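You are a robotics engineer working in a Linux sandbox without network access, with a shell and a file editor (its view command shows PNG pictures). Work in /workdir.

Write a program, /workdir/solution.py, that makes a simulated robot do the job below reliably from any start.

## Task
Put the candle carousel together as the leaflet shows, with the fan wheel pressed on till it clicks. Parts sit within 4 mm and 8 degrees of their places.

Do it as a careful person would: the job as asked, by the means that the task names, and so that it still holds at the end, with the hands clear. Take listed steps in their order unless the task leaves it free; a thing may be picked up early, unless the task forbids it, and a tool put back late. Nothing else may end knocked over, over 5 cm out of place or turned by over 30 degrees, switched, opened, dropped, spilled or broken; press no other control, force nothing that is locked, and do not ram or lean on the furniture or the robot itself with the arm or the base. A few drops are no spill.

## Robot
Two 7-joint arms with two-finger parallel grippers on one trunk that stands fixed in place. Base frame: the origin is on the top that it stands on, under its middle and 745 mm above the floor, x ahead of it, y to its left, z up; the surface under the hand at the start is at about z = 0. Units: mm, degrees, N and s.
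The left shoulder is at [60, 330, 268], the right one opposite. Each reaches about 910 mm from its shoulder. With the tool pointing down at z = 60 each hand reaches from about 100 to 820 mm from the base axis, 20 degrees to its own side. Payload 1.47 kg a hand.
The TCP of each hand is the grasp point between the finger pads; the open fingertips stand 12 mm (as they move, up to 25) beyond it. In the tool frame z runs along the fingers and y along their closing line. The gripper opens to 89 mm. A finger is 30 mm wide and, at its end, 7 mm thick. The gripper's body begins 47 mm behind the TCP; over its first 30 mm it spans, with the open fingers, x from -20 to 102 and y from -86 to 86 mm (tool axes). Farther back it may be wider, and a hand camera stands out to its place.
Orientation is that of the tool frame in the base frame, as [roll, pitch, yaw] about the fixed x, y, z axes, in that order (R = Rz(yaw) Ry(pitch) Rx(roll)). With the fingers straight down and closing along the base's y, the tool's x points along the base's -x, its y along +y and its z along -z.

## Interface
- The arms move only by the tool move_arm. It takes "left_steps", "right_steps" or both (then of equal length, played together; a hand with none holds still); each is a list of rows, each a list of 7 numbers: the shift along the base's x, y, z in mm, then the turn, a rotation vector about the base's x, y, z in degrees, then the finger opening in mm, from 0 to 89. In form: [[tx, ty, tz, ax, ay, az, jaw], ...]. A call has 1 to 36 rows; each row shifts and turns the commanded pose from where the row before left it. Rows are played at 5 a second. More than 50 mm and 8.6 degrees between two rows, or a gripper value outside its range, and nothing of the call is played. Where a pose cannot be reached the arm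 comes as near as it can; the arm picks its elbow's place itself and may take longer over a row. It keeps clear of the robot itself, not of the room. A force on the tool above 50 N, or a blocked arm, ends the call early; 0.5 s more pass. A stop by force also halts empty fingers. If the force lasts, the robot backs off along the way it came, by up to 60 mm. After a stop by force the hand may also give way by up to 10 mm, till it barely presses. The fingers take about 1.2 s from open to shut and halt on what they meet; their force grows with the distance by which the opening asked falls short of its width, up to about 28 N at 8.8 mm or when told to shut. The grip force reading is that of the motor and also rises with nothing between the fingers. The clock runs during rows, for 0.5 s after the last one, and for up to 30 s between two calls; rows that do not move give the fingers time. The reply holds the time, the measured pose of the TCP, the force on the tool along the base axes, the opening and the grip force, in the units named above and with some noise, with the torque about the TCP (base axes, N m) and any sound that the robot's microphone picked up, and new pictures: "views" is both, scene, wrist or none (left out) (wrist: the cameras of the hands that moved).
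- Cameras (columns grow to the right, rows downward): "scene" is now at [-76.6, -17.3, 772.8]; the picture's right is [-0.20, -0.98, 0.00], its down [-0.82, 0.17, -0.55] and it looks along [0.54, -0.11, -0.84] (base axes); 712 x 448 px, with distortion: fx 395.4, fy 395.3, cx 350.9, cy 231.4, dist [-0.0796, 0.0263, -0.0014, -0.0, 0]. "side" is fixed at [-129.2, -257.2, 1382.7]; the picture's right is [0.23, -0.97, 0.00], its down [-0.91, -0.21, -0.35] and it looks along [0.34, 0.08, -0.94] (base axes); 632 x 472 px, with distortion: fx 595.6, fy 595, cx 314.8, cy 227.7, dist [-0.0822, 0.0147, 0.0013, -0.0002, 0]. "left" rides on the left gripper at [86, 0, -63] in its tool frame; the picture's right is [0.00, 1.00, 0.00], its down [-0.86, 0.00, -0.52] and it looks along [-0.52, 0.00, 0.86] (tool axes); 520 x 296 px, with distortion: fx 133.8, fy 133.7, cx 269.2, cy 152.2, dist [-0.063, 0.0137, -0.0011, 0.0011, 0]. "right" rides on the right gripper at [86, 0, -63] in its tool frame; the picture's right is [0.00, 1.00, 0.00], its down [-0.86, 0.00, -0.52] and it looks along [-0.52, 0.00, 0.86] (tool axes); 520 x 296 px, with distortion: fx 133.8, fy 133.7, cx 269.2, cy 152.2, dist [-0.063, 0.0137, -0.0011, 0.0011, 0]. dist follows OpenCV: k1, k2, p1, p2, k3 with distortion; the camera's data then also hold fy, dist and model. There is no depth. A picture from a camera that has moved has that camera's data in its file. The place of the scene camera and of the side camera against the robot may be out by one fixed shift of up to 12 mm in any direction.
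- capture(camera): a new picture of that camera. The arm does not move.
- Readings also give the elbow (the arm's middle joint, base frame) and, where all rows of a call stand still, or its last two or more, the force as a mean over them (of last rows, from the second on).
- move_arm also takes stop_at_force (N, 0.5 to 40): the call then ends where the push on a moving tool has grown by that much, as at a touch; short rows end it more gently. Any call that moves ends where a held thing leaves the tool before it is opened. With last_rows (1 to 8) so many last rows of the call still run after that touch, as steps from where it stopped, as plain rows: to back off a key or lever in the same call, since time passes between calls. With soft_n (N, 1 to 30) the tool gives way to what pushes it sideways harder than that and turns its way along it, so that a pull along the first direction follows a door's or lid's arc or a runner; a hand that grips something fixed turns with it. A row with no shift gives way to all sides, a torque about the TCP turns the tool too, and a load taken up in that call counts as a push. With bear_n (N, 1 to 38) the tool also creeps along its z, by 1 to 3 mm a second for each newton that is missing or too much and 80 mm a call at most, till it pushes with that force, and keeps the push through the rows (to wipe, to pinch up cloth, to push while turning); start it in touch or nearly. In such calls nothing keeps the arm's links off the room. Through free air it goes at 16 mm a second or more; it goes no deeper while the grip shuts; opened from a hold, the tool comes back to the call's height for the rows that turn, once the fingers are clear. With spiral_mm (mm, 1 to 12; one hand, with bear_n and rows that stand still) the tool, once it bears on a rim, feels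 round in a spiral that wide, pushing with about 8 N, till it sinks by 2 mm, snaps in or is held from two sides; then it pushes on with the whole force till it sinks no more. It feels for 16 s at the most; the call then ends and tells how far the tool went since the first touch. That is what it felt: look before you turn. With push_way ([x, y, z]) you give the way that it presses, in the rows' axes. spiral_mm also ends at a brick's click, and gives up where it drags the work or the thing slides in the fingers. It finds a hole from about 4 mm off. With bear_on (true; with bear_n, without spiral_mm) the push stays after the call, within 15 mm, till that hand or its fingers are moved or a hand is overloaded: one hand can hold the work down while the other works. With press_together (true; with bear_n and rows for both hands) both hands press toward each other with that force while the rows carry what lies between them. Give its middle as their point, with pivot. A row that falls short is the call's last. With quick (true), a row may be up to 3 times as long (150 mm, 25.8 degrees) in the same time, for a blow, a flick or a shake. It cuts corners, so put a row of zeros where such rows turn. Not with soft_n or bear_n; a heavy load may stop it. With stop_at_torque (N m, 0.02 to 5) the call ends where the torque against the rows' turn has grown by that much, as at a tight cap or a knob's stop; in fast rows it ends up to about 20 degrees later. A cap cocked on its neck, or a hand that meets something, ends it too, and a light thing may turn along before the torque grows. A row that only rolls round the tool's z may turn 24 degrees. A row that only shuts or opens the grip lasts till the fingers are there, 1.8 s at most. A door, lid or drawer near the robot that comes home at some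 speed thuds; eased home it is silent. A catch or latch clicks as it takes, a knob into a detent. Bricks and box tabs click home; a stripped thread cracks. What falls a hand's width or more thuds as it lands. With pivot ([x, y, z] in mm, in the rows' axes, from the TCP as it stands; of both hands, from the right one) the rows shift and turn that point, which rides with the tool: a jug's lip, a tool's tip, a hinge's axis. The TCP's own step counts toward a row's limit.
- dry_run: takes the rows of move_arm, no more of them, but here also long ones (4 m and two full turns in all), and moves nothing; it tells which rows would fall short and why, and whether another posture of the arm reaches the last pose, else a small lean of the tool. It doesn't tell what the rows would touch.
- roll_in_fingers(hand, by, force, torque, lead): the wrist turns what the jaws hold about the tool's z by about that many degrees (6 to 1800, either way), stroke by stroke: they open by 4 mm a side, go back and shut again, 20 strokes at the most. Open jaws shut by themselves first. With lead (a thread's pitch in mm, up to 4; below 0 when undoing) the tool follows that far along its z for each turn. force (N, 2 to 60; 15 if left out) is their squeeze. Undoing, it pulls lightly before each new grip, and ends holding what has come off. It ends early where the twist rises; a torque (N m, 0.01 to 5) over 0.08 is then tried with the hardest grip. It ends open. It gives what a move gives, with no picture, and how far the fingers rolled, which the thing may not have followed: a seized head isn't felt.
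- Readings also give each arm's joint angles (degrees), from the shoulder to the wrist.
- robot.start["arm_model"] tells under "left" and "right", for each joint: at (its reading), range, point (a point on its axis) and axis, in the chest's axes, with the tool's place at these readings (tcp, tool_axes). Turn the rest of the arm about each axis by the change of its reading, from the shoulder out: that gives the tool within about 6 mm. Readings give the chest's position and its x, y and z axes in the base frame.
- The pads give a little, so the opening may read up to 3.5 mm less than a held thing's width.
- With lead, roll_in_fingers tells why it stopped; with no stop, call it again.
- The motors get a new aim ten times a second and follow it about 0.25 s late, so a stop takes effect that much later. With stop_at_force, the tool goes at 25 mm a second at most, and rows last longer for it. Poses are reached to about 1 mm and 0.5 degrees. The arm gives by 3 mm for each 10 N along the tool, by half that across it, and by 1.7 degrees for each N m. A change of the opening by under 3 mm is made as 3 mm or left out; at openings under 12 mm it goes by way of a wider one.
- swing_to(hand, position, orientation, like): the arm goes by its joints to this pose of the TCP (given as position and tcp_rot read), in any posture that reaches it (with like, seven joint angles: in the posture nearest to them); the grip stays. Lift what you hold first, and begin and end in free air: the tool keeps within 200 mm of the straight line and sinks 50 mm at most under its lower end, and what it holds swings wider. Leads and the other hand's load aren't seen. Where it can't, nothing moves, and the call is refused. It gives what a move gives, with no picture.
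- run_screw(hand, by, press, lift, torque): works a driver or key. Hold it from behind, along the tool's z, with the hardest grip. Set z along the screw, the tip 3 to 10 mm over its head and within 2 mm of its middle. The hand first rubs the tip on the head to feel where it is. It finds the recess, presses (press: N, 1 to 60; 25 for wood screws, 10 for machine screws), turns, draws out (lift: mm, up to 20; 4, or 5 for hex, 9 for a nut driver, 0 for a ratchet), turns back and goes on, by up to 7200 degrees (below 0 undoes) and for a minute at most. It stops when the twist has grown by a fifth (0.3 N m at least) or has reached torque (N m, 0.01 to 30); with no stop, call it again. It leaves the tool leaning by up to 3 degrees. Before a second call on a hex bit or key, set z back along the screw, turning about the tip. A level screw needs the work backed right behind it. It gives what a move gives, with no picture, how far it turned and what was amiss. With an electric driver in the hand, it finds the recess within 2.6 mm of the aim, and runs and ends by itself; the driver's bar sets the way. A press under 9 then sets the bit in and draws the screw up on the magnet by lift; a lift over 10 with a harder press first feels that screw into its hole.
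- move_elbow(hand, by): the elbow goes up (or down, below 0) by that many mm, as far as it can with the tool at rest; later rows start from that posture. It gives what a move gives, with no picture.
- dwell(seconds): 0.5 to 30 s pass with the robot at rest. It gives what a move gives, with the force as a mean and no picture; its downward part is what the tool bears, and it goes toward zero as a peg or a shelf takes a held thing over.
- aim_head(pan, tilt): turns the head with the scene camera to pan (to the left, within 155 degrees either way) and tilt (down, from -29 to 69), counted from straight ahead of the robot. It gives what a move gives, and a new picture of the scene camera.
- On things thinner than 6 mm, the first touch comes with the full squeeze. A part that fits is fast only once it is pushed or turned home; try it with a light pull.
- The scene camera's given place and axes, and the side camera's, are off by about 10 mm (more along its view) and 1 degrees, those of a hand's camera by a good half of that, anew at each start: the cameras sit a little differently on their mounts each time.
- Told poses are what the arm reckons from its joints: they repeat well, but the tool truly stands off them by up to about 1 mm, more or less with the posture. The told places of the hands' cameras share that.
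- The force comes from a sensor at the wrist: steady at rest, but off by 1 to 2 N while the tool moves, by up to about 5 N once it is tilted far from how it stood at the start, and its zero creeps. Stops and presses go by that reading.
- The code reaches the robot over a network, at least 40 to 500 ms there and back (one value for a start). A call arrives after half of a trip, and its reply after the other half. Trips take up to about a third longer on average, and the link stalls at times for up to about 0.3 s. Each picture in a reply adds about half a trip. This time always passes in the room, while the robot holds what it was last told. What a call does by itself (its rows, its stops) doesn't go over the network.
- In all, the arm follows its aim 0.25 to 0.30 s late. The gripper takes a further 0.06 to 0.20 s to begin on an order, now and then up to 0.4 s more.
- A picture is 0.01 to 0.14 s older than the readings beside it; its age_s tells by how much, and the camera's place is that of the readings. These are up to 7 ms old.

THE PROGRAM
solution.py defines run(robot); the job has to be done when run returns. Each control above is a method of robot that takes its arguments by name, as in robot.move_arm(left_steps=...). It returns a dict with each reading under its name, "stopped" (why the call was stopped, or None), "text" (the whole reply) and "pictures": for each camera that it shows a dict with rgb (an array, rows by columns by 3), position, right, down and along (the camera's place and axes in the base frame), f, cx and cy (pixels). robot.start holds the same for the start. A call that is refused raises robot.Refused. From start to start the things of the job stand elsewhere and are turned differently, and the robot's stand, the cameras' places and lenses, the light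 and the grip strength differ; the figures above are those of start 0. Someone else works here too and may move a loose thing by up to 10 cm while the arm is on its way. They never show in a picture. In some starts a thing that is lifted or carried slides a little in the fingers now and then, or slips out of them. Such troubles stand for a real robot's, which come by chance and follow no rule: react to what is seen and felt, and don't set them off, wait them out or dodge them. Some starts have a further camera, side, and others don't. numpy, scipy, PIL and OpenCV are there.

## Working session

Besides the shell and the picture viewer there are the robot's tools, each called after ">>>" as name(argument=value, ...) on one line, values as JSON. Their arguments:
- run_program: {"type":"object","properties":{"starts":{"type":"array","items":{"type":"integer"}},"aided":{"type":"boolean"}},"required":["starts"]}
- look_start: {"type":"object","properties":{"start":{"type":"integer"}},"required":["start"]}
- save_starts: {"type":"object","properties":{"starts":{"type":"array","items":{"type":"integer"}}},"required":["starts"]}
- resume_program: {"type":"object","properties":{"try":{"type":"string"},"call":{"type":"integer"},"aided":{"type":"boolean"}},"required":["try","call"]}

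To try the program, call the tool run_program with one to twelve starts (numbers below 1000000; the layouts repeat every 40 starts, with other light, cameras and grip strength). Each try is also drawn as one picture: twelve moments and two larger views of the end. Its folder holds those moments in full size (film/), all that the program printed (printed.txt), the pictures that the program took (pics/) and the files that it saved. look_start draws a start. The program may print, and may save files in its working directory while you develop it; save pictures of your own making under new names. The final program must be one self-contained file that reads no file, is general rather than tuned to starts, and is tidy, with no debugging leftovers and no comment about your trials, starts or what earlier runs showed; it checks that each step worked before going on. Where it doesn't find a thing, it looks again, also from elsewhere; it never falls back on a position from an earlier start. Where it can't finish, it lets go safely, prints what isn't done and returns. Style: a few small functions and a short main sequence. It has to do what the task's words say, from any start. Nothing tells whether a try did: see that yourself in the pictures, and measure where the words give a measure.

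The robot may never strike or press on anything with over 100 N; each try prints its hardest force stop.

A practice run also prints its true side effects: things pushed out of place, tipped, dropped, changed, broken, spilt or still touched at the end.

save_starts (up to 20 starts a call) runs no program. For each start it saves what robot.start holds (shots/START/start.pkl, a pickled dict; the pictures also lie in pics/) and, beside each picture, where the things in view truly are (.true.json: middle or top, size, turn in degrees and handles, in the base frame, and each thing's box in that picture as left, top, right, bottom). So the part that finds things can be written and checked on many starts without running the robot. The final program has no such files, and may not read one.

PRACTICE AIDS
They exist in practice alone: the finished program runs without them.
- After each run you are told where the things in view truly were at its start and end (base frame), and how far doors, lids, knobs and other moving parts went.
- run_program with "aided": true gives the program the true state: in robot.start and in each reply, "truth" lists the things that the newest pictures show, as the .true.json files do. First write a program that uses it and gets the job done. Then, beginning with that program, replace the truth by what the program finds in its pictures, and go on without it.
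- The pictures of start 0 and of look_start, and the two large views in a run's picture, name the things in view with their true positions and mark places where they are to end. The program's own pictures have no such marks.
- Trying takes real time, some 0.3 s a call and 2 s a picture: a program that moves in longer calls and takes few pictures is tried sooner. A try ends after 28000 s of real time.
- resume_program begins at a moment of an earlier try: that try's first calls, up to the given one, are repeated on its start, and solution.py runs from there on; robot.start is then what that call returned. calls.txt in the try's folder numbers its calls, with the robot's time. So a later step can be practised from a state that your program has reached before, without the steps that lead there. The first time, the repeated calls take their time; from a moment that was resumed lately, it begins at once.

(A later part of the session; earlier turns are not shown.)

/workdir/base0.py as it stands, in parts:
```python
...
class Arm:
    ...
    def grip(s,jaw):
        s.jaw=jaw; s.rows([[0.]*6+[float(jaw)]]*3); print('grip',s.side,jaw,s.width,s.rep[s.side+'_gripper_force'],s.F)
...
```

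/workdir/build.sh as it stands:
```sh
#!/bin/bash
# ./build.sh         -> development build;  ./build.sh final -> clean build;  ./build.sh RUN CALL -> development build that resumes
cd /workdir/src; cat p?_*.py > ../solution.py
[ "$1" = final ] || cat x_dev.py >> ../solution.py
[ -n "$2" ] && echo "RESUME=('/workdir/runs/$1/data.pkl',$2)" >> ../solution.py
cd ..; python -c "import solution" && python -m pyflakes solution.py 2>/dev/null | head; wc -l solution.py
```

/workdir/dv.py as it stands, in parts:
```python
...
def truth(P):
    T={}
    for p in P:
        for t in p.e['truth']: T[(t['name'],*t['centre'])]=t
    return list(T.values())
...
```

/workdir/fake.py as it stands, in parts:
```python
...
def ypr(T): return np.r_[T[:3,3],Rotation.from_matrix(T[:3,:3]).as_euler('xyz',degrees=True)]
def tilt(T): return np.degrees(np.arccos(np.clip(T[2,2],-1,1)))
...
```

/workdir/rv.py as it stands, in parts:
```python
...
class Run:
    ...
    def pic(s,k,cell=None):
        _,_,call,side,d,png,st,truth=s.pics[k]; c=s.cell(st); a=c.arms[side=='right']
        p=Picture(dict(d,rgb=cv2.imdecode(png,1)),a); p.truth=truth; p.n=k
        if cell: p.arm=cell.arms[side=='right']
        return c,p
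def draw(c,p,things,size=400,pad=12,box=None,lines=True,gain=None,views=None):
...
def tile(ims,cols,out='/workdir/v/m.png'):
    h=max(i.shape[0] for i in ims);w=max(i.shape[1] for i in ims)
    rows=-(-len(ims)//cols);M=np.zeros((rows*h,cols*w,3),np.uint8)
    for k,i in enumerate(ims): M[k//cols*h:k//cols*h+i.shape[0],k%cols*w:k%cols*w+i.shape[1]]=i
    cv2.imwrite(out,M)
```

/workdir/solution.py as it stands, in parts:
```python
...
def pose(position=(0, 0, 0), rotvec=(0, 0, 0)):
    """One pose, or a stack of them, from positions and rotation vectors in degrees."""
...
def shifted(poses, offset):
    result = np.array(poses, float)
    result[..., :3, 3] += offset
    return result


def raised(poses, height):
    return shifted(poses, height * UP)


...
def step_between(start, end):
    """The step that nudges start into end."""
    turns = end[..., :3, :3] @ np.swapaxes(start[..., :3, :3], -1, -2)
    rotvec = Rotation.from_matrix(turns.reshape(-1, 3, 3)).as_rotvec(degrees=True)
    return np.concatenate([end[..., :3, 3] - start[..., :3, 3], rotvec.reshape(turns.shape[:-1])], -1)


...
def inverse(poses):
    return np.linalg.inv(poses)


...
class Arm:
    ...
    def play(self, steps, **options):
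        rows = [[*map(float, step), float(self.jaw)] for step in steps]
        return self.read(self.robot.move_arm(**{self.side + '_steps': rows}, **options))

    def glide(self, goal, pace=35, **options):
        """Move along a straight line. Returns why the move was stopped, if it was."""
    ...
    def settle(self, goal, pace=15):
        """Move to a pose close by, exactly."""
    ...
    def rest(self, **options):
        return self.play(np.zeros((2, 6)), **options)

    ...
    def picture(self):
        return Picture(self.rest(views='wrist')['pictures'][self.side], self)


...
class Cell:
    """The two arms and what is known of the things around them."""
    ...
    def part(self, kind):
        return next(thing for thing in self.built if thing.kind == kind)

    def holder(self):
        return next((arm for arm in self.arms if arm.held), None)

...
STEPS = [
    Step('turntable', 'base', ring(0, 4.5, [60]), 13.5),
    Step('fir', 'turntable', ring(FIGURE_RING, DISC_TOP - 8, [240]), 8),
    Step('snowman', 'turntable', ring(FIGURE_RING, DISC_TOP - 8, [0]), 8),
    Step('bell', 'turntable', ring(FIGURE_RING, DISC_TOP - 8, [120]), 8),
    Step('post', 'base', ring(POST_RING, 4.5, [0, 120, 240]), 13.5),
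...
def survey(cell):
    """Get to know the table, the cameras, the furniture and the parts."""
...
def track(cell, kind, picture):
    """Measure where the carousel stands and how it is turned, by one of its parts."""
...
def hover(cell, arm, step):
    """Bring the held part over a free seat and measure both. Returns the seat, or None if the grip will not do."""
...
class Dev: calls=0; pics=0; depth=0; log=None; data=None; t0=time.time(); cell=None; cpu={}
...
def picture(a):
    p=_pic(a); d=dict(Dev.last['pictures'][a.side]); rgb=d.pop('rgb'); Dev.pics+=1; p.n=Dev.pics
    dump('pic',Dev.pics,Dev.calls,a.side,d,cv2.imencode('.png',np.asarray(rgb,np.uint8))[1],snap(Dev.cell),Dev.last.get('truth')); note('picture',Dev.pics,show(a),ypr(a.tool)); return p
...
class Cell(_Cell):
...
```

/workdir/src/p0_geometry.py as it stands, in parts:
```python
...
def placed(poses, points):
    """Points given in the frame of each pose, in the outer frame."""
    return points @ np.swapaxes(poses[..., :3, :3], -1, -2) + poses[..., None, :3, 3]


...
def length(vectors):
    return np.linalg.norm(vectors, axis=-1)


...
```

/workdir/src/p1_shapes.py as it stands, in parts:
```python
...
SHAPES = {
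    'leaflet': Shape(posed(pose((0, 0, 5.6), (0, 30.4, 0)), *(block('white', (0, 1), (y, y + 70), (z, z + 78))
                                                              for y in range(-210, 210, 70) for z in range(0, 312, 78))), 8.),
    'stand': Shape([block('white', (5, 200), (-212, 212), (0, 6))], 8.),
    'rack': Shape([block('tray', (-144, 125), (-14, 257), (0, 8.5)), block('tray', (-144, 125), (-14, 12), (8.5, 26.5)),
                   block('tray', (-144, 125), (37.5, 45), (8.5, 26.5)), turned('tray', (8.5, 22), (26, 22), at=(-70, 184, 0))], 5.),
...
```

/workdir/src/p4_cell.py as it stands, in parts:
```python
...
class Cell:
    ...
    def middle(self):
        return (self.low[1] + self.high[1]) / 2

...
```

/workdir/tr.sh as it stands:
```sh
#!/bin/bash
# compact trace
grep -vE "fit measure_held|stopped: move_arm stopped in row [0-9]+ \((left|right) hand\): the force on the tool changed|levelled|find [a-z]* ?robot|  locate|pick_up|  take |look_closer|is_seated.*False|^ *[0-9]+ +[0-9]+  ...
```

View /workdir/start0/pics/000_scene.png

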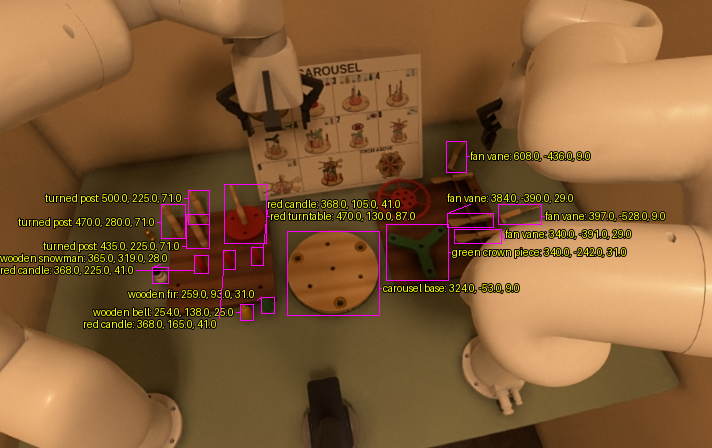

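```bash
cd /workdir; ./tr.sh 017_start1 | grep -n "mount candle" | head -3; ./tr.sh 017_start1 | awk '/mount candle/{f=1} f' | grep -vE "hold [LR] w[0-9.]+ \[0. 0. -?[0-9.]+ 0. 0. 0. ?\]|-> (candle|vane)\[" | sed -n 1,200p | cut -c1-110
```

```text
413: 691 816 mount candle
433: 719 851 mount candle
504: 894 1006 mount candle
 691 816 mount candle
 693 819 picture 115 L [322. 173.9 131.2 179.8 30.1 -1.6]
 695 821 picture 116 L [319.1 172.3 131.4 180. 30.1 -121.8]
 695 824 plan -> cost 0.6 w14 tip[-1.6 -0. 47.1] z[-0.2 -0. -1. ] lean 10 L
 698 827 picture 117 L [327.3 164.3 131.6 -179.8 9.9 -54.1]
 698 827 fit take [-0. 0.2 -0. 0. 0. -0. ] 0.38
 703 830 hold L w14.1 [-0. 0.2 -0. 0. 0. 10. ]
 704 832 hover L candle
 709 839 picture 118 L [317. -170.6 107.2 179.7 10.1 -58. ]
 709 839 hold L w14.1 [-0.8 0.9 0. 0. 0.1 -0. ]
 709 839 measure_held L -> 0.26
 709 839 carousel by base [-0.4 1.2 -0.1]
 709 839 -> [314.9 -166.1 4. 0. 0. -58.1]
 709 839 insert L candle [314.9 -166.1 4. 0. 0. -58.1]
 715 846 lower -> -0.70
 719 851 picture 119 L [322.6 -178.1 130.8 179.5 10. -58. ]
 719 851 fit mount [0.1 0.8 -0. 0.2 -0. 0. ] 0.43
 719 851 is_seated candle[315. -165.2 4. 0.1 0.1 -58.1] s0.76 candle -> True
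 719 851 mount candle
 724 855 picture 120 L [319.9 53.6 128.8 180. 30.2 -40.5]
 726 857 picture 121 L [319.9 56.6 129.3 180. 29.9 79.6]
 726 861 plan -> cost 0.7 w14 tip[-1.6 -0. 47.1] z[-0.2 -0. -1. ] lean 10 L
 730 865 picture 122 L [328.1 44.7 129.9 -179.9 10. -49.9]
 730 865 fit take [-0. 0.8 -0. 0. -0. -0. ] 0.44
 735 868 hold L w13.4 [-0. 0.8 -0. 0. 0. -87.8]
 736 870 hover L candle
 740 876 picture 123 L [312.5 -20.7 108.4 180. 10.2 62. ]
 740 876 hold L w13.4 [0.4 -1.6 0.1 0. 0.1 -0. ]
 740 876 measure_held L -> 0.33
 740 876 carousel by base [-0.5 -2. 0.4]
 740 876 -> [309.1 -24.2 4. 0. -0. 62.3]
 740 876 insert L candle [309.1 -24.2 4. 0. -0. 62.3]
 749 887 lower -> 9.31
 751 889 picture 124 L [310.7 -21.4 94.5 180. 10.1 62. ]
 751 889 hold L w13.4 [-2.1 -4.4 -5.4 -7.7 3.3 0.1]
 751 889 measure_held L -> 0.34
 751 889 carousel by base [0.2 -0.4 -0.1]
 757 895 lower -> 12.66
 764 901 lower -> 14.90
 771 907 lower -> 15.12
 778 913 lower -> 15.09
 785 919 lower -> 14.50
 792 924 lower -> 14.90
 799 929 lower -> 15.43
 801 931 picture 125 L [312.7 -22.9 92.6 -179.4 2.1 62.2]
 801 931 hold L w13.4 [0.7 -0.3 -0.1 -0. -0. 0. ]
 801 931 measure_held L -> 0.48
 801 931 carousel by base [0.2 0. -1.5]
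 807 936 lower -> 14.93
 814 941 lower -> 15.09
 821 947 lower -> 15.00
 828 951 lower -> 14.91
 835 956 lower -> 14.99
 842 962 lower -> 14.60
 849 967 lower -> 15.01
 851 969 picture 126 L [310.5 -22.6 92.1 -179.2 1.9 60.5]
 851 969 hold L w13.4 [0. 0.3 -0. 0. 0.1 0. ]
 851 969 measure_held L -> 0.46
 851 969 carousel by base [-0.2 0. 1.3]
 857 973 lower -> 14.97
 864 979 lower -> 14.98
 871 984 lower -> 15.20
 878 990 lower -> 15.40
 885 995 lower -> 14.70
 887 997 !! insert the candle does not go in
 887 997 !! mount the candle does not go in
 887 997 put_down L
 894 1006 mount candle
 899 1010 picture 127 L [321.6 114. 128.5 180. 30.2 -4.4]
 901 1012 picture 128 L [318.6 113. 128.7 179.9 29.8 -124.5]
 901 1014 plan -> cost 0.7 w14 tip[-1.6 -0. 47.1] z[-0.2 -0. -1. ] lean 10 L
 904 1017 picture 129 L [330.4 107.2 130.8 180. 10.2 -36.4]
 904 1017 fit take [0.8 -0.3 -0. 0. 0. 0.1] 0.45
 909 1020 hold L w14.1 [0.8 -0.3 -0. 0. -0. 71.1]
 910 1022 hover L candle
 914 1026 picture 130 L [310.9 -22.7 108.6 179.7 9.1 62.4]
 914 1026 hold L w14.1 [0. -1.6 0.1 0.1 0.2 0. ]
 914 1026 measure_held L -> 0.28
 914 1026 carousel by base [0.2 0.2 0. ]
 914 1026 -> [309.8 -24.6 4. 0. -0. 62. ]
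 914 1026 insert L candle [309.8 -24.6 4. 0. -0. 62. ]
 923 1036 lower -> -0.64
 927 1040 picture 131 L [314.5 -10.3 131.1 179.5 9.6 62.4]
 927 1040 fit mount [0. 0.3 -0. -0.3 -0. 0. ] 0.40
 927 1040 is_seated candle[309.8 -24.5 4. -0.2 0.3 62.1] s0.78 candle -> True
 927 1040 mount candle
 934 1045 picture 132 R [441.3 -119.1 118.3 179.9 30.1 48.3]
 938 1048 picture 133 R [439.9 -123.2 118. 180. 30.1 -71.7]
 941 1051 picture 134 R [385.8 -131. 99.9 -179.9 30.2 -7.9]
 945 1054 picture 135 R [372.9 -167.5 136.2 -179.9 29.9 -107.7]
 945 1092 plan -> cost 5.3 w14 tip[5. -0. 10.] z[1. -0. -0.] lean 0 R
 950 1104 picture 136 R [392.1 -156.6 69.3 -179.8 0. 106.5]
 950 1104 fit take [0.4 0.2 -0. 0. 0. 0.1] 0.77
 955 1108 hold R w13.4 [0.4 0.2 -0. 40.4 -135. -0.2]
 956 1110 hover R candle
 956 1110 hand_over R candle
 960 1154 picture 137 R [468.3 -122.3 262.8 169.1 -41.1 71.8]
 960 1154 hold R w13.4 [0.5 -0.8 -0.2 -0. 0. -0.1]
 960 1154 measure_held R -> 0.67
 964 1158 picture 138 L [504.2 -27.5 327.2 147.6 -38.7 -62.4]
 964 1158 fit take [0.1 0. -1.1 -1.2 0.5 -0.5] 0.64
 969 1163 hold L w14.1 [0.1 0. -1.1 -32.8 -97.3 -88.1]
 973 1167 mount candle
 973 1167 hover L candle
 977 1171 picture 139 L [188. -100.3 108.2 179.8 0. -177.8]
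 977 1171 hold L w14.1 [3. 0.2 1.7 0.3 -3.2 0. ]
 977 1171 measure_held L -> 0.44
 977 1171 carousel by base [1.7 0.5 -0.1]
 977 1171 -> [189.7 -100.2 4. -0. 0. -178.1]
 977 1171 insert L candle [189.7 -100.2 4. -0. 0. -178.1]
 983 1176 lower -> 0.68
 987 1180 picture 140 L [190.8 -99.4 131.6 -179.9 -2.9 -178. ]
 987 1180 fit mount [0.6 -0.3 -0. 0.4 0. 0. ] 0.43
 987 1180 is_seated candle[190.3 -100.3 4. -0.4 0. -178. ] s0.91 candle -> True
 987 1180 mount wheel
 993 1185 picture 141 R [444. -321.2 149.4 180. 30.1 -25.4]
 997 1187 picture 142 R [418. -284.6 148.7 -179.9 30.3 94.6]
 997 1188 -> wheel[420.3 -310.3 45. 0. 0. -90.1] s0.78
 997 1188 -> wheel[420.3 -310.3 45. 0. 0. -90.1] s0.78
 997 1188 plan -> cost 0.7 w60 tip[0. -0. -14.] z[0. -0. -1.] lean 0 R
1001 1191 picture 143 R [419.8 -310.7 99.3 179.9 0. 0.4]
1001 1191 fit take [0.1 0.1 0.1 -0. 0.1 -0. ] 0.66
1006 1194 hold R w60.8 [0.1 0.1 0.1 0. 0.1 60. ]
1007 1196 hover R wheel
1011 1201 picture 144 R [272.9 -97.4 213.7 -179.7 -0.1 61.9]
1011 1201 hold R w60.8 [0.6 -1.1 0.5 -0.1 -0.1 0. ]
1011 1201 measure_held R -> 0.64
1011 1201 carousel by crown [-1.3 0.3 0.2]
1011 1201 -> [271.3 -97.1 178. 0. -0. 32.2]
1011 1201 insert R wheel [271.3 -97.1 178. 0. -0. 32.2]
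1017 1208 lower -> 2.09
1021 1212 picture 145 R [271.2 -96.8 235.6 -179.2 0.2 61.9]
1021 1212 fit mount [-0.9 -0. 0.8 -0.5 0.1 -0.8] 0.64
1021 1212 is_seated wheel[270.4 -97. 178.8 -0.4 0.4 31.3] s0.78 wheel -> True
1021 1212 press_wheel R
1034 1229 heard: snap
1036 1232 -> True
1036 1232 mount vane
1040 1236 picture 146 R [355.7 -457.5 139.5 -179.8 30.1 -16.5]
1042 1238 picture 147 R [330.4 -468.3 139.6 -179.9 30.1 -116.3]
1042 1240 plan -> cost 3.0 w10 tip[19. 0. 14.5] z[0. 0. -1.] lean 0 R
1046 1244 picture 148 R [338. -480.9 98.9 179.7 -0.2 -89.6]
1046 1244 fit take [0.2 -0.5 0. 0. -0. -0.4] 0.74
1051 1247 hold R w9.9 [0.2 -0.5 0. 0. -0. -0.4]
1052 1249 hover R vane
1057 1254 picture 149 R [238.5 -117.9 236.1 179.6 0.1 32.3]
1057 1254 hold R w9.9 [-0.4 -0.3 14.1 -14.4 22.8 -0.6]
1057 1254 measure_held R -> 0.57
1057 1255 carousel by wheel [-0.5 0.4 -0.6]
1061 1260 picture 150 R [312.1 -120.3 233.4 180. -26.6 152.1]
1061 1260 hold R w9.9 [0.4 -0.4 0. 0. 0. 0. ]
1061 1260 measure_held R -> 0.36
1061 1260 carousel by wheel [0.3 -0. -0.1]
1061 1260 -> [288.7 -106.2 168. 0. 0. -28.5]
1061 1260 insert R vane [288.7 -106.2 168. 0. 0. -28.5]
1067 1268 lower -> 12.94
1069 1270 picture 151 R [312.3 -118.9 222.1 -179.9 -27.1 151.9]
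1069 1270 hold R w9.9 [0.2 -0.2 0. 0. 0. 0. ]
1069 1270 measure_held R -> 0.38
1069 1270 carousel by wheel [-0.5 0.1 0.5]
1075 1275 lower -> 10.09
1080 1280 lower -> 10.78
1087 1286 lower -> 9.40
1094 1291 lower -> 9.86
1101 1296 lower -> 9.95
1108 1302 lower -> 10.35
1115 1309 lower -> 9.75
1117 1311 picture 152 R [312.4 -120.5 221.9 179.4 -26.8 152.6]
1117 1312 hold R w9.9 [0.1 0.1 0. 0. 0. -0. ]
1117 1312 measure_held R -> 0.35
1117 1312 carousel by wheel [-0. -0.1 0.2]
1123 1317 lower -> 9.82
1130 1322 lower -> 9.81
1137 1328 lower -> 10.64
1144 1334 lower -> 9.80
1151 1339 lower -> 10.34
1158 1345 lower -> 9.76
1165 1350 lower -> 9.95
1167 1352 picture 153 R [309.3 -118.8 221.9 179.5 -26.7 153.3]
1167 1352 hold R w9.9 [0.1 -0.3 0. 0. 0. 0. ]
1167 1352 measure_held R -> 0.36
1167 1352 carousel by wheel [-0.3 -0. 0.2]
1173 1357 lower -> 9.78
1180 1363 lower -> 9.86
1187 1368 lower -> 10.33
1194 1374 lower -> 9.31
1201 1380 lower -> 10.59
1203 1382 !! insert the vane does not go in
1203 1382 !! mount the vane does not go in
1203 1382 put_down R
1206 1387 mount vane
1211 1391 picture 154 R [309.9 -460.3 138.5 -179.9 30. -28.5]
1213 1392 picture 155 R [283.2 -466.4 139.2 179.9 29.7 -128.4]
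1213 1394 plan -> cost 3.4 w10 tip[19. 0. 14.5] z[0. 0. -1.] lean 0 R
1217 1397 picture 156 R [294.1 -481. 98.8 -179.6 0.3 -90.1]
1217 1397 fit take [0.4 0.1 0. 0. -0. -0.2] 0.72
1222 1400 hold R w9.9 [0.4 0.1 0. 0. -0. -0.2]
1223 1403 hover R vane
1228 1408 picture 157 R [238. -117.3 234.7 179.7 -0.3 32.6]
1228 1408 hold R w9.9 [0. -0.5 -0. -0. 0. -0. ]
```

```bash
cd /workdir; export OMP_NUM_THREADS=1; cat > t.py <<'E'
from rv import *
R=Run('017_start1'); ims=[]
for k in (118,123,124,125,149,150,151,157):
    c,p=R.pic(k); c2,_=R.pic(k+1)
    h=p.arm.held
    ims.append(draw(c,p,[h],380,pad=25,lines=False))
tile(ims,4)
E
python t.py; ./tr.sh 017_start1 | awk '$1>1222' | grep -vE "hold [LR] w[0-9.]+ \[0. 0. -?[0-9.]+ 0. 0. 0. ?\]|-> (candle|vane)\[|picture|insert|hover" | awk '/lower/{printf "%s ",$NF; next} {print}' | cut -c1-140 | head -150
```

```text
1228 1408 hold R w9.9 [0. -0.5 -0. -0. 0. -0. ]
1228 1408 measure_held R -> 0.47
1228 1408 carousel by wheel [-0.2 0.1 0.6]
1228 1408 -> [253.3 -107.5 168. -0. 0. -146.9]
1.08 1238 1419 fit mount [-0.5 -0.6 0. -0.1 0.2 0.2] 0.46
1238 1419 is_seated vane[252.7 -108.1 167.8 -0. -0.2 -146.8] s0.93 vane -> True
1238 1419 mount vane
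1247 1434 plan -> cost 5.8 w12 tip[49.9 6.8 16. ] z[-0.2 1. -0. ] lean 7 R
1252 1441 fit take [-0.8 0.5 -0. -0. -0. 0.9] 0.53
1257 1444 hold R w13.1 [-0.9 0.4 0.7 -12.3 8.5 -0. ]
1258 1446 hand_over R vane
1263 1455 hold R w13.1 [-1.6 0.5 -0.3 -1.2 -0.8 -2. ]
1263 1455 measure_held R -> 0.41
1267 1461 fit take [1.3 -2. 2.2 -1.1 0.2 -0.8] 0.39
1272 1465 hold L w9.9 [1.3 -2. 2.2 -1.1 0.2 -0.8]
1276 1470 mount vane
1281 1477 measure_held L -> 0.05
1281 1477 !! mount the vane is not seen in the fingers
1281 1477 put_down L
1284 1482 mount vane
1295 1499 plan -> cost 5.0 w2 tip[85. -2.6 14.5] z[0. 0.9 0.5] lean 32 R
1301 1509 fit take [-0.2 -1.5 -0.1 -0. -0. 2.6] 0.48
1306 1512 hold R w1.6 [-0.2 -1.6 0.7 -14.9 -1.5 2. ]
1307 1514 hand_over R vane
1312 1523 hold R w1.6 [0.8 0.5 0.1 -0. 0.1 -0.1]
1312 1523 measure_held R -> 0.45
1319 1531 fit take [-0.1 -1. 1.1 -2.2 -1.5 -1.8] 0.37
1324 1535 hold L w10.2 [-0.1 -1. 1.1 -2.2 -1.5 -1.8]
1327 1540 mount vane
1333 1547 hold L w9.9 [0.1 -0.5 -0. 0. 0. -0. ]
1333 1547 measure_held L -> 0.42
1333 1547 carousel by wheel [0.9 0.1 -0.2]
1333 1547 -> [253.2 -87.4 168. -0. -0. 152.9]
9.97 1341 1555 hold L w9.9 [0.5 0. -0. 0. 0. 0. ]
1341 1555 measure_held L -> 0.39
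1341 1555 carousel by wheel [0.1 0. 0. ]
10.05 10.00 0.14 1365 1581 fit mount [-0.5 0.4 0. 0.3 0.4 0.2] 0.43
1365 1581 is_seated vane[252.6 -86.7 167.6 -0.1 -0.5 153.1] s0.72 vane -> True
1365 1581 mount vane
1372 1595 plan -> cost 5.9 w2 tip[85.5 -2.6 14.5] z[-0.2 0.9 0.5] lean 29 R
1376 1600 fit take [0.2 0.9 -0. -0. 0. -0.3] 0.59
1381 1604 hold R w1.6 [0.1 1. 0.8 -1.3 14.9 -1.4]
1382 1607 hand_over R vane
1386 1615 hold R w1.6 [0. 0.3 0. 0. -0. 0. ]
1386 1615 measure_held R -> 0.32
1391 1622 fit take [0.1 -1.5 2. 0.6 0.8 -0.2] 0.24
1396 1627 hold L w9.9 [0.1 -1.5 2. 0.6 0.8 -0.2]
1399 1630 mount vane
1405 1636 hold L w9.9 [0.6 0.4 0. -0. 0. -0. ]
1405 1636 measure_held L -> 0.33
1405 1636 carousel by wheel [0.3 -0.2 0. ]
1405 1636 -> [288.2 -85.8 168. 0. -0. 33. ]
2.28 1415 1648 fit mount [0.8 -0.3 0. -0.1 -0.3 -0.7] 0.53
1415 1648 is_seated vane[288.7 -85.7 167.9 -0.2 -0.2 32.3] s0.81 vane -> True
1415 1648 mount vane
1426 1671 plan -> cost 7.1 w12 tip[56. 6. 16.] z[0. 1. -0.] lean 3 R
1430 1678 fit take [0.3 0.4 0. 0. 0. 1.1] 0.55
1435 1681 hold R w13.1 [0.4 0.5 0.8 14.1 -5.1 0.5]
1436 1683 hand_over R vane
1441 1692 hold R w13.1 [1.1 -0.2 0.2 0. -0.2 0. ]
1441 1692 measure_held R -> 0.51
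1442 1693 !! travel no free way for the left hand
1442 1693 !! travel no free way for the left hand
1442 1693 !! take no free way for the left hand
1442 1693 !! hand_over no free way for the left hand
1442 1693 !! mount no free way for the left hand
1442 1693 put_down R
1447 1709 mount vane
1454 1718 is_seated vane[287.4 -105.7 168.5 0. -0. -27.1] s0.65 vane -> True
1454 1718 mount vane
1464 1731 is_seated vane[269.9 -77.4 169.3 -0. -0. 92.7] s0.47 vane -> True
1464 1731 mount vane
1472 1746 plan -> cost 5.2 w2 tip[80. -2.6 14.5] z[0. 0.9 0.5] lean 30 L
1477 1752 fit take [0.1 -0.8 -0.1 -0. 0. -0.7] 0.57
1482 1755 hold L w1.6 [0. -0.9 0.7 -14.9 2.2 -1.1]
1483 1757 hand_over L vane
1488 1767 hold L w1.6 [3.3 -1.6 -0.6 0.1 -1.6 1.6]
1488 1767 measure_held L -> 0.47
1492 1771 fit take [-0.1 -0.4 -0.2 2.1 0.5 -0.4] 0.43
1497 1776 hold R w10.2 [-0.1 -0.4 -0.2 2.1 0.5 -0.4]
1501 1780 mount vane
1506 1786 hold R w9.9 [0.4 -4.9 8.9 -27.7 -1.1 0.2]
1506 1786 measure_held R -> 0.26
1506 1786 carousel by wheel [-1.2 -0. 0.1]
1510 1791 hold R w9.9 [0.7 -0.2 0. 0. 0. -0. ]
1510 1791 measure_held R -> 0.34
1510 1791 carousel by wheel [0.3 -0.1 0.1]
1510 1791 -> [271.5 -116.8 168. 0. 0. -86.8]
7.92 1518 1799 hold R w9.9 [0.2 -0. 0. 0. 0. -0. ]
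1518 1799 measure_held R -> 0.38
1518 1800 carousel by wheel [0.1 -0.4 -0.1]
9.82 10.10 10.00 10.06 9.84 10.00 9.70 1567 1845 hold R w9.9 [-0.1 0.2 0. 0. 0. 0. ]
1567 1845 measure_held R -> 0.33
1567 1846 carousel by wheel [-0.2 0.2 0.6]
10.02 10.40 10.32 9.16 10.52 9.61 10.20 1616 1895 hold R w9.9 [0. -0. 0. 0. 0. -0.]
1616 1895 measure_held R -> 0.31
1616 1895 carousel by wheel [0.3 0. 0.8]
10.11 9.61 10.32 10.34 9.23 1652 1929 !! mount the vane does not go in
1652 1929 put_down R
1655 1932 mount vane
1660 1957 !! plan_pick there is no room to grip the vane
1660 1957 !! mount there is no room to grip the vane
1660 1957 mount vane
1664 1970 plan -> cost 4.0 w10 tip[24. -0. 14.5] z[0. 0. -1.] lean 11 R
1667 1974 fit take [-0.2 -0.6 -0. 0. -0. -0.1] 0.55
1672 1978 hold R w9.9 [-0.2 -0.6 -0. 0. -0. -0.1]
1677 1984 hold R w9.9 [0.7 -0.4 0. -0. 0. -0.1]
1677 1984 measure_held R -> 0.44
1677 1984 carousel by wheel [-0.5 0.3 -0.1]
1677 1984 -> [271.7 -116.6 168. 0. 0. -85.7]
0.36 1687 1994 fit mount [0.1 -0.7 0.1 -0.2 0.2 0. ] 0.59
1687 1994 is_seated vane[271.7 -117.4 167.9 -0.2 -0.2 -85.6] s0.75 vane -> True
1687 1994 mount finial
1697 2003 -> finial[212.6 182.9 0.9 -0. -0. 47.5] s0.70
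1697 2003 -> finial[212.6 182.9 0.9 -0. -0. 47.5] s0.70
1697 2012 plan -> cost 3.8 w17 tip[-6. -0. 27.] z[-0.2 -0. -1. ] lean 10 L
1702 2018 fit take [0.1 0. -0. 0. -0. -0. ] 0.37
1707 2021 hold L w17.3 [0.1 0. -0. 0. -0. -56.1]
1713 2029 hold L w17.3 [1.2 0.8 0. -0. 0. -0. ]
1713 2029 measure_held L -> 0.36
1713 2029 carousel by wheel [0.9 0.6 0.4]
1713 2029 -> [271.1 -96. 169. 0. 0. -70.3]
0.87 1723 2042 fit mount [0.2 -0.2 0. -0. 0.1 -0. ] 0.29
1723 2042 is_seated finial[271.2 -96.2 169. -0.2 0. -70.3] s0.70 finial -> True
```

View /workdir/v/m.png

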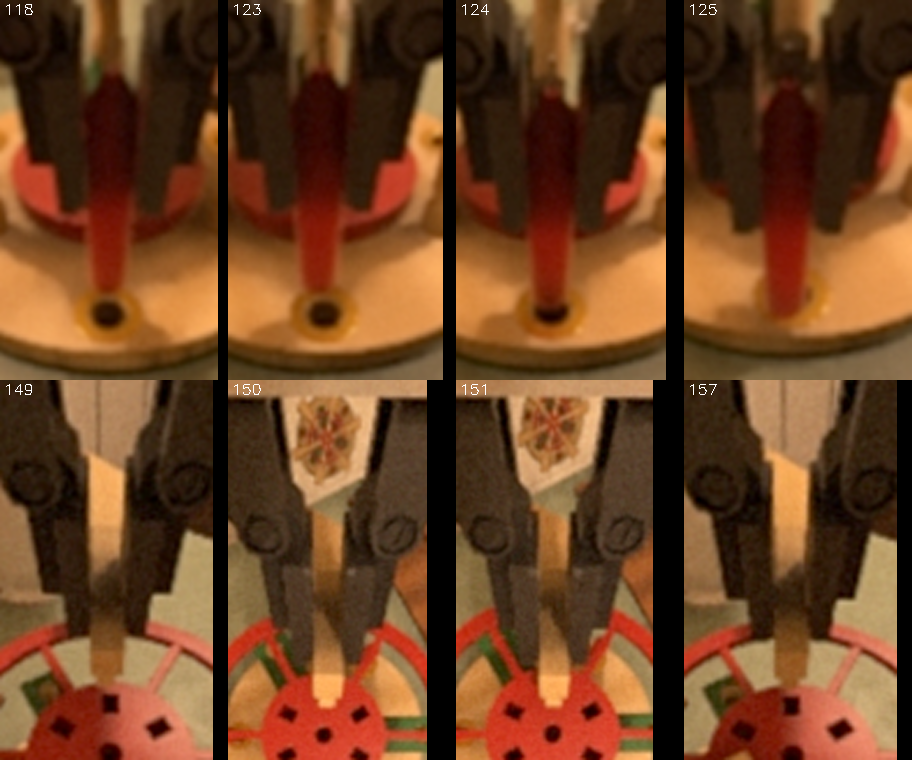

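```bash
cd /workdir; export OMP_NUM_THREADS=1; cat > t.py <<'E'
from rv import *
R=Run('017_start1')
c,p=R.pic(123)
for t in p.truth[:30]: print(t)
print(p.arm.held.kind, ypr(p.arm.held.pose), p.arm.held.middle())
for a in c.arms: print(ypr(a.mount_error))
E
python t.py; cat runs/017_start1/printed.txt | tail -30; sed -n 1,5p runs/017_start1/calls.txt; tail -3 runs/017_start1/calls.txt
```

```text
{'name': 'carousel base', 'centre': [270.0, -97.0, 9.0], 'size': [204.0, 204.0, 19.0], 'yaw': -88.0, 'tilt': 0, 'foot_top_z': [0.0, 19.0]}
{'name': 'red turntable', 'centre': [270.0, -97.0, 84.0], 'size': [96.0, 96.0, 159.0], 'yaw': 151.0, 'tilt': 0, 'foot_top_z': [5.0, 164.0]}
{'name': 'wooden fir', 'centre': [278.0, -115.0, 57.0], 'size': [26.0, 26.0, 62.0], 'yaw': -37.0, 'tilt': 26, 'foot_top_z': [22.0, 91.0]}
{'name': 'wooden snowman', 'centre': [285.0, -70.0, 53.0], 'size': [25.0, 25.0, 56.0], 'yaw': -180.0, 'tilt': 0, 'foot_top_z': [25.0, 81.0]}
{'name': 'wooden bell', 'centre': [239.0, -97.0, 49.0], 'size': [26.0, 26.0, 49.0], 'yaw': 76.0, 'tilt': 0, 'foot_top_z': [25.0, 74.0]}
{'name': 'turned post', 'centre': [334.0, -94.0, 68.0], 'size': [18.0, 18.0, 127.0], 'yaw': -84.0, 'tilt': 0, 'foot_top_z': [5.0, 132.0]}
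{'name': 'red candle', 'centre': [311.0, -23.0, 76.0], 'size': [14.0, 14.0, 74.0], 'yaw': 22.0, 'tilt': 0, 'foot_top_z': [39.0, 113.0]}
{'name': 'turned post', 'centre': [240.0, -153.0, 68.0], 'size': [18.0, 18.0, 127.0], 'yaw': 147.0, 'tilt': 0, 'foot_top_z': [5.0, 132.0]}
{'name': 'red candle', 'centre': [318.0, 115.0, 41.0], 'size': [14.0, 14.0, 74.0], 'yaw': -90.0, 'tilt': 0, 'foot_top_z': [4.0, 78.0]}
{'name': 'turned post', 'centre': [236.0, -42.0, 68.0], 'size': [18.0, 18.0, 127.0], 'yaw': 93.0, 'tilt': 0, 'foot_top_z': [5.0, 132.0]}
{'name': 'red candle', 'centre': [314.0, -167.0, 41.0], 'size': [14.0, 14.0, 74.0], 'yaw': -96.0, 'tilt': 0, 'foot_top_z': [4.0, 78.0]}
{'name': 'green crown piece', 'centre': [264.0, -109.0, 123.0], 'size': [145.0, 126.0, 10.0], 'yaw': 152.0, 'tilt': 0, 'foot_top_z': [118.0, 128.0]}
{'name': 'fan vane', 'centre': [175.0, -493.0, 9.0], 'size': [108.0, 33.0, 26.0], 'yaw': -85.0, 'tilt': 75, 'foot_top_z': [-13.0, 32.0]}
{'name': 'fan vane', 'centre': [294.0, -452.0, 29.0], 'size': [108.0, 33.0, 26.0], 'yaw': 90.0, 'tilt': 0, 'foot_top_z': [16.0, 42.0]}
{'name': 'fan vane', 'centre': [338.0, -452.0, 29.0], 'size': [108.0, 33.0, 26.0], 'yaw': 90.0, 'tilt': 0, 'foot_top_z': [16.0, 42.0]}
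{'name': 'fan vane', 'centre': [582.0, -486.0, 9.0], 'size': [108.0, 33.0, 26.0], 'yaw': 6.0, 'tilt': 75, 'foot_top_z': [-13.0, 32.0]}
candle [310.4 -22.7  37.   -0.1   0.1  62. ] [310.3 -22.6  74. ]
[ 1.9  0.2  2.9  0.4  0.2 -0.2]
[ 2.3  0.5  1.   0.3 -0.4  0.1]
the candle does not go in
the vane does not go in
the vane is not seen in the fingers
no free way for the left hand
the vane does not go in
there is no room to grip the vane
calls 1725 pics 209 real 2044 cpu 319 built 19
1 1.7 s move_arm
2 5.4 s move_arm
3 6.5 s move_elbow
4 7.8 s move_arm
5 11.4 s move_arm
1723 3007.6 s move_arm
1724 3009.5 s swing_to
1725 3011.2 s swing_to
```

```bash
cd /workdir; export OMP_NUM_THREADS=1; cat > t.py <<'E'
from rv import *
R=Run('017_start1'); last=None
for k,r in R.pics.items():
    for t in r[7] or []:
        if 'fir' in t['name']:
            v=(t['centre'],t['tilt'])
            if v!=last: print(k,r[2],v)
            last=v
print()
for name in ('017_start0','017_start1'):
  R=Run(name)
  for k,r in R.pics.items():
    st=r[6]; a=st['arms'][r[3]=='right']
    if a['held'] is None: continue
    kind,P,_=st['loose'][a['held']]
    if kind in('crown','wheel','finial'): continue
    mid=placed(P,SHAPES[kind].middle[None])[0]
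    ts=[t for t in r[7] if kind in t['name'] and length(np.array(t['centre'])-mid)<25]
    if ts:
        t=ts[0]; d=np.array(t['centre'])-mid; print(name[-1],k,r[3][0],kind,'truth-belief (tool axes)',d@a['tool'][:3,:3],'tilt',t['tilt'],'belief %.0f'%tilt(P))
E
python t.py | awk 'NF<8 || !seen[$1 $4 $3 int($2/4)]++' | head -90
```

```text
1 9 ([156.0, 83.0, 10.0], 98)
29 130 ([468.0, -168.0, 242.0], 59)
31 146 ([289.0, -123.0, 81.0], 7)
32 150 ([288.0, -127.0, 87.0], 7)
33 158 ([279.0, -115.0, 57.0], 25)
76 471 ([278.0, -115.0, 57.0], 25)
87 539 ([278.0, -115.0, 57.0], 26)
126 851 ([278.0, -115.0, 57.0], 27)
146 1040 ([277.0, -115.0, 56.0], 27)
152 1117 ([277.0, -114.0, 56.0], 27)
196 1567 ([277.0, -114.0, 56.0], 28)

0 24 l turntable truth-belief (tool axes) [-1.3 -0.4  0.2] tilt 0 belief 0
0 29 l fir truth-belief (tool axes) [ 0.3  0.6 -0.1] tilt 3 belief 0
0 35 l snowman truth-belief (tool axes) [ 0.2  0.7 -0.4] tilt 2 belief 0
0 36 l snowman truth-belief (tool axes) [ 3.3 -0.9  1.4] tilt 1 belief 0
0 44 l snowman truth-belief (tool axes) [-1.3  0.1  1.3] tilt 60 belief 59
0 46 r snowman truth-belief (tool axes) [-0.7 -0.3  2.1] tilt 1 belief 0
0 48 r snowman truth-belief (tool axes) [-0.1 -0.7  2.1] tilt 1 belief 0
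0 105 l bell truth-belief (tool axes) [ 0.3 -0.4  0.1] tilt 4 belief 0
0 110 l post truth-belief (tool axes) [ 1.9 -0.1  0.4] tilt 0 belief 0
0 115 l post truth-belief (tool axes) [0.5 0.2 1.4] tilt 1 belief 0
0 120 l post truth-belief (tool axes) [-0.1 -0.1  0.5] tilt 0 belief 0
0 272 l candle truth-belief (tool axes) [-1.6  0.6  0.3] tilt 0 belief 0
0 279 l candle truth-belief (tool axes) [-0.7  0.1 -0.6] tilt 0 belief 0
0 280 l candle truth-belief (tool axes) [ 3.5 -0.3 -8.9] tilt 10 belief 0
0 285 l candle truth-belief (tool axes) [-0.1 -0.1 -2.2] tilt 1 belief 0
0 303 l candle truth-belief (tool axes) [ 1.2 -0.1  1.6] tilt 32 belief 31
0 305 r candle truth-belief (tool axes) [1.  1.1 1.4] tilt 0 belief 0
0 308 r candle truth-belief (tool axes) [ -6.1   0.6 -11.6] tilt 4 belief 0
1 24 l turntable truth-belief (tool axes) [-0.1  0.8  0. ] tilt 0 belief 0
1 29 l fir truth-belief (tool axes) [-2.2 -0.   1.2] tilt 59 belief 59
1 31 r fir truth-belief (tool axes) [ 1.1 -0.6  1.1] tilt 7 belief 0
1 32 r fir truth-belief (tool axes) [ 2.8  0.6 -5.6] tilt 7 belief 0
1 37 r snowman truth-belief (tool axes) [ 0.9 -1.1  0.8] tilt 0 belief 0
1 42 l bell truth-belief (tool axes) [-1.5 -0.3  1.3] tilt 0 belief 0
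1 48 l post truth-belief (tool axes) [-2.1  1.5  1.4] tilt 0 belief 0
1 53 l post truth-belief (tool axes) [-0.8 -0.8  1.5] tilt 0 belief 0
1 58 l post truth-belief (tool axes) [-1.6  0.   1.6] tilt 0 belief 0
1 118 l candle truth-belief (tool axes) [-1.6  0.4 -0.7] tilt 1 belief 0
1 123 l candle truth-belief (tool axes) [-0.4  0.7 -1.9] tilt 0 belief 0
1 124 l candle truth-belief (tool axes) [ 1.5 -0.4  3.7] tilt 0 belief 0
1 130 l candle truth-belief (tool axes) [-2.3  0.3  0. ] tilt 1 belief 0
1 137 r candle truth-belief (tool axes) [-0.1 -0.3  0.7] tilt 49 belief 49
1 139 l candle truth-belief (tool axes) [-0.5  0.7 -0.8] tilt 1 belief 0
1 149 r vane truth-belief (tool axes) [-0.9  0.5  1.5] tilt 1 belief 0
1 152 r vane truth-belief (tool axes) [ 1.3  0.1 12.4] tilt 26 belief 0
1 157 r vane truth-belief (tool axes) [-0.2 -0.4  1.6] tilt 2 belief 0
1 168 r vane truth-belief (tool axes) [-0.7 -0.2  0.1] tilt 68 belief 71
1 170 l vane truth-belief (tool axes) [ 1.   0.8 -0.3] tilt 2 belief 0
1 176 r vane truth-belief (tool axes) [ 0.6  0.6 -2.1] tilt 59 belief 61
1 178 l vane truth-belief (tool axes) [-0.4  0.3  1.6] tilt 2 belief 0
```

```bash
cd /workdir; export OMP_NUM_THREADS=1
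cat > src/x_ins.py <<'E'

def _run(robot):
    cell=Cell(robot); survey(cell); arm=cell.holder(); part=arm.held; step=[s for s in STEPS if s.kind==part.kind][0]
    seat=hover(cell,arm,step)
    def trial(name,off,**k):
        nonlocal seat
        arm.settle(shifted(seat,np.r_[off,step.depth+3])@arm.grip.tool); arm.rest(); z=arm.force; t0=Dev.last['clock']; T0=arm.tool; r0=time.time()
        try: rep=arm.play(np.zeros((k.pop('n',10),6)),**k)
        except robot.Refused as e: print(name,'refused',e); return
        print(name,off,'h %.1f'%(part.pose[2,3]-seat[2,3]),'moved',step_between(T0,arm.tool),'F',arm.force-z,'t %.1f real %.1f'%(rep['clock']-t0,time.time()-r0),(rep['stopped'] or '')[:100])
        if off==(2,0): print('   ',[l for l in rep['text'].split('\n') if not l.startswith(('left','right','chest','clock','head'))])
        arm.glide(raised(arm.tool,step.depth+8-(part.pose[2,3]-seat[2,3])),pace=5)
        p=arm.picture(); tr=[t for t in Dev.last['truth'] if part.kind in t['name'] and length(np.array(t['centre'])-part.middle())<25]
        print('      truth-belief',[(np.array(t['centre'])-part.middle(),t['tilt']) for t in tr],[(t['centre'],t['yaw']) for t in Dev.last['truth'] if step.parent in t['name']])
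        rel=inverse(cell.part(step.parent).pose)@seat; track(cell,step.parent,p); seat=cell.part(step.parent).pose@rel
    for off in ((0,0),(1,0),(2,0),(0,1.5),(-1.5,0)):
        trial('soft',off,bear_n=5,soft_n=2,push_way=[0,0,-1],n=20)
    for off in ((0,0),(2,0),(0,3),(-3,0)):
        trial('spiral',off,bear_n=8,spiral_mm=4,push_way=[0,0,-1],n=2)
E
./build.sh 017_start1 284; cat src/x_ins.py >> solution.py; sed -n 283,285p runs/017_start1/calls.txt
```

```text
1557 solution.py
283 584.8 s move_arm
284 587.9 s move_arm
285 589.2 s move_arm
```

>>> resume_program(try="017_start1", call=284, aided=true)

```text
start 1: the program ran to its end; ended at 749 s after 67 calls; force stops 0; side effects: cc post0 is still touched; picture: runs/018_start1/film.png
truly, at the start (base frame, mm): carousel base middle [270.0, -97.0, 9.0], turned -88.0 degrees; red turntable middle [558.0, 190.0, 80.0], turned -94.0 degrees; wooden fir middle [156.0, 83.0, 10.0], turned 99.0 degrees; wooden snowman middle [463.0, -26.0, 28.0], turned -64.0 degrees; wooden bell middle [302.0, 292.0, 25.0], turned -58.0 degrees; turned post middle [450.0, 175.0, 71.0], turned -90.0 degrees; red candle middle [318.0, 55.0, 41.0], turned -90.0 degrees; turned post middle [420.0, 230.0, 71.0], turned -90.0 degrees; red candle middle [318.0, 115.0, 41.0], turned -90.0 degrees; turned post middle [385.0, 175.0, 71.0], turned -90.0 degrees; red candle middle [318.0, 175.0, 41.0], turned -90.0 degrees; green crown piece middle [297.0, -303.0, 31.0], turned -30.0 degrees; fan vane middle [175.0, -493.0, 9.0], turned -85.0 degrees; fan vane middle [294.0, -452.0, 29.0], turned 90.0 degrees; fan vane middle [338.0, -452.0, 29.0], turned 90.0 degrees; fan vane middle [582.0, -486.0, 9.0], turned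 6.0 degrees
truly, at the end (base frame, mm): carousel base middle [270.0, -97.0, 9.0], turned -88.0 degrees; red turntable middle [270.0, -97.0, 84.0], turned 151.0 degrees; wooden fir middle [278.0, -115.0, 57.0], turned -37.0 degrees; wooden snowman middle [285.0, -70.0, 53.0], turned -180.0 degrees; wooden bell middle [239.0, -98.0, 49.0], turned 76.0 degrees; turned post middle [331.0, -95.0, 94.0], turned -71.0 degrees; red candle middle [318.0, 55.0, 41.0], turned -90.0 degrees; turned post middle [420.0, 230.0, 71.0], turned -90.0 degrees; red candle middle [318.0, 115.0, 41.0], turned -90.0 degrees; turned post middle [385.0, 175.0, 71.0], turned -90.0 degrees; red candle middle [318.0, 175.0, 41.0], turned -90.0 degrees; green crown piece middle [297.0, -303.0, 31.0], turned -30.0 degrees; fan vane middle [175.0, -493.0, 9.0], turned -85.0 degrees; fan vane middle [294.0, -452.0, 29.0], turned 90.0 degrees; fan vane middle [338.0, -452.0, 29.0], turned 90.0 degrees; fan vane middle [582.0, -486.0, 9.0], turned 6.0 degrees
soft (0, 0) h 1.1 moved [  0.7  -0.3 -15.1  -0.1  -0.    0. ] F [ 0.2 -0.1  5.4] t 4.7 real 3.5 
      truth-belief [(array([-2.3, -0.4, -0.9]), 1)] [([270.0, -97.0, 9.0], -88.0)]
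soft (1, 0) h 1.1 moved [  0.6  -0.4 -15.7  -0.   -0.1  -0. ] F [0.  0.5 5.5] t 4.7 real 3.6 
      truth-belief [(array([-1.5,  0.5, -0.6]), 1)] [([270.0, -97.0, 9.0], -88.0)]
soft (2, 0) h 13.8 moved [ 0.7 -1.2 -2.6  0.4  0.   0. ] F [-0.4 -0.3  4.9] t 4.7 real 3.6 
    []
      truth-belief [(array([-2.4,  0.7, -0.6]), 1)] [([270.0, -97.0, 9.0], -88.0)]
soft (0, 1.5) h 13.9 moved [ 0.6 -0.9 -1.9  0.  -0.1  0.1] F [0.  0.7 5.1] t 4.8 real 3.9 
      truth-belief [(array([-1.7,  0.7, -1.3]), 0)] [([270.0, -97.0, 9.0], -88.0)]
soft (-1.5, 0) h 14.0 moved [ 0.5 -1.4 -2.1  0.4 -0.2  0. ] F [ 0.1 -0.1  5.3] t 4.7 real 3.4 
      truth-belief [(array([-2.7,  0.8, -0.6]), 1)] [([270.0, -97.0, 9.0], -88.0)]
spiral (0, 0) h -2.0 moved [ -0.6  -0.9 -19.1  -0.4  -0.3   0.7] F [2.1 0.3 7.9] t 18.3 real 14.5 
      truth-belief [(array([-0.8, -0.6,  2.2]), 2)] [([270.0, -97.0, 9.0], -88.0)]
spiral (2, 0) h 7.6 moved [-0.5 -0.4 -9.2 -0.1 -0.5 -0. ] F [ 0.5 -0.9  5.4] t 17.8 real 15.3 
    ['the left tool went since the first touch: [-1.5, 0.8, -3.2]']
      truth-belief [(array([-0.8, -0.5,  5. ]), 1)] [([270.0, -97.0, 9.0], -88.0)]
spiral (0, 3) h -7.2 moved [ -3.2  -5.3 -24.1   1.4  -0.4  -0. ] F [0.  0.3 0.8] t 13.7 real 10.9 stopped in row 2 (left hand): it sank and bears again, or is held from two sides; the commanded pose
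      truth-belief [(array([-1.4, -0.7,  7.6]), 2)] [([270.0, -97.0, 9.0], -88.0)]
spiral (-3, 0) h -10.1 moved [  1.3  -0.6 -26.3   0.1  -0.4   0.6] F [1.4 1.4 8.6] t 18.9 real 14.8 
      truth-belief [(array([-0.5, -0.7,  9.7]), 3)] [([270.0, -97.0, 9.0], -88.0)]
calls 351 pics 10 real 115 cpu 2 built 4
```

```bash
cd /workdir; export OMP_NUM_THREADS=1; cat > src/x_ins.py <<'E'

def _run(robot):
    cell=Cell(robot); survey(cell); arm=cell.holder(); part=arm.held; step=[s for s in STEPS if s.kind==part.kind][0]
    seat=hover(cell,arm,step); arm.glide(raised(arm.tool,15))
    np.set_printoptions(precision=2)
    T0=arm.tool; cum=np.zeros(3)
    def mv(d,n=1,**k):
        nonlocal cum
        cum=cum+d; arm.play([np.r_[d,0,0,0]/n]*n,**k); s=step_between(T0,arm.tool); print(d,n,*k,'err',s[:3]-cum,'rot',s[3:].round(1),'F',arm.force)
    for d in [(0,0,0),(0,0,0),(.3,0,0),(.3,0,0),(.3,0,0),(1,0,0),(0,0,0),(-.3,0,0),(-.3,0,0),(-1,0,0),(0,.5,0),(0,.5,0),(0,-.5,0),(0,-.5,0),(0,0,-1),(0,0,-1),(0,0,-3),(0,0,0),(0,0,-3),(0,0,3),(0,0,3),(0,0,-3),(0,0,-3)]: mv(d)
    mv((0,0,10),2); mv((0,0,0),3); mv((0,0,-6),4,stop_at_force=4); mv((0,0,0),3); mv((0,0,-6),4,stop_at_force=4); mv((0,0,0),3);mv((0,0,10),2); mv((0,0,-6),12,stop_at_force=4); mv((0,0,0),3)
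E
./build.sh 017_start1 284; cat src/x_ins.py >> solution.py
```

```text
1557 solution.py
```

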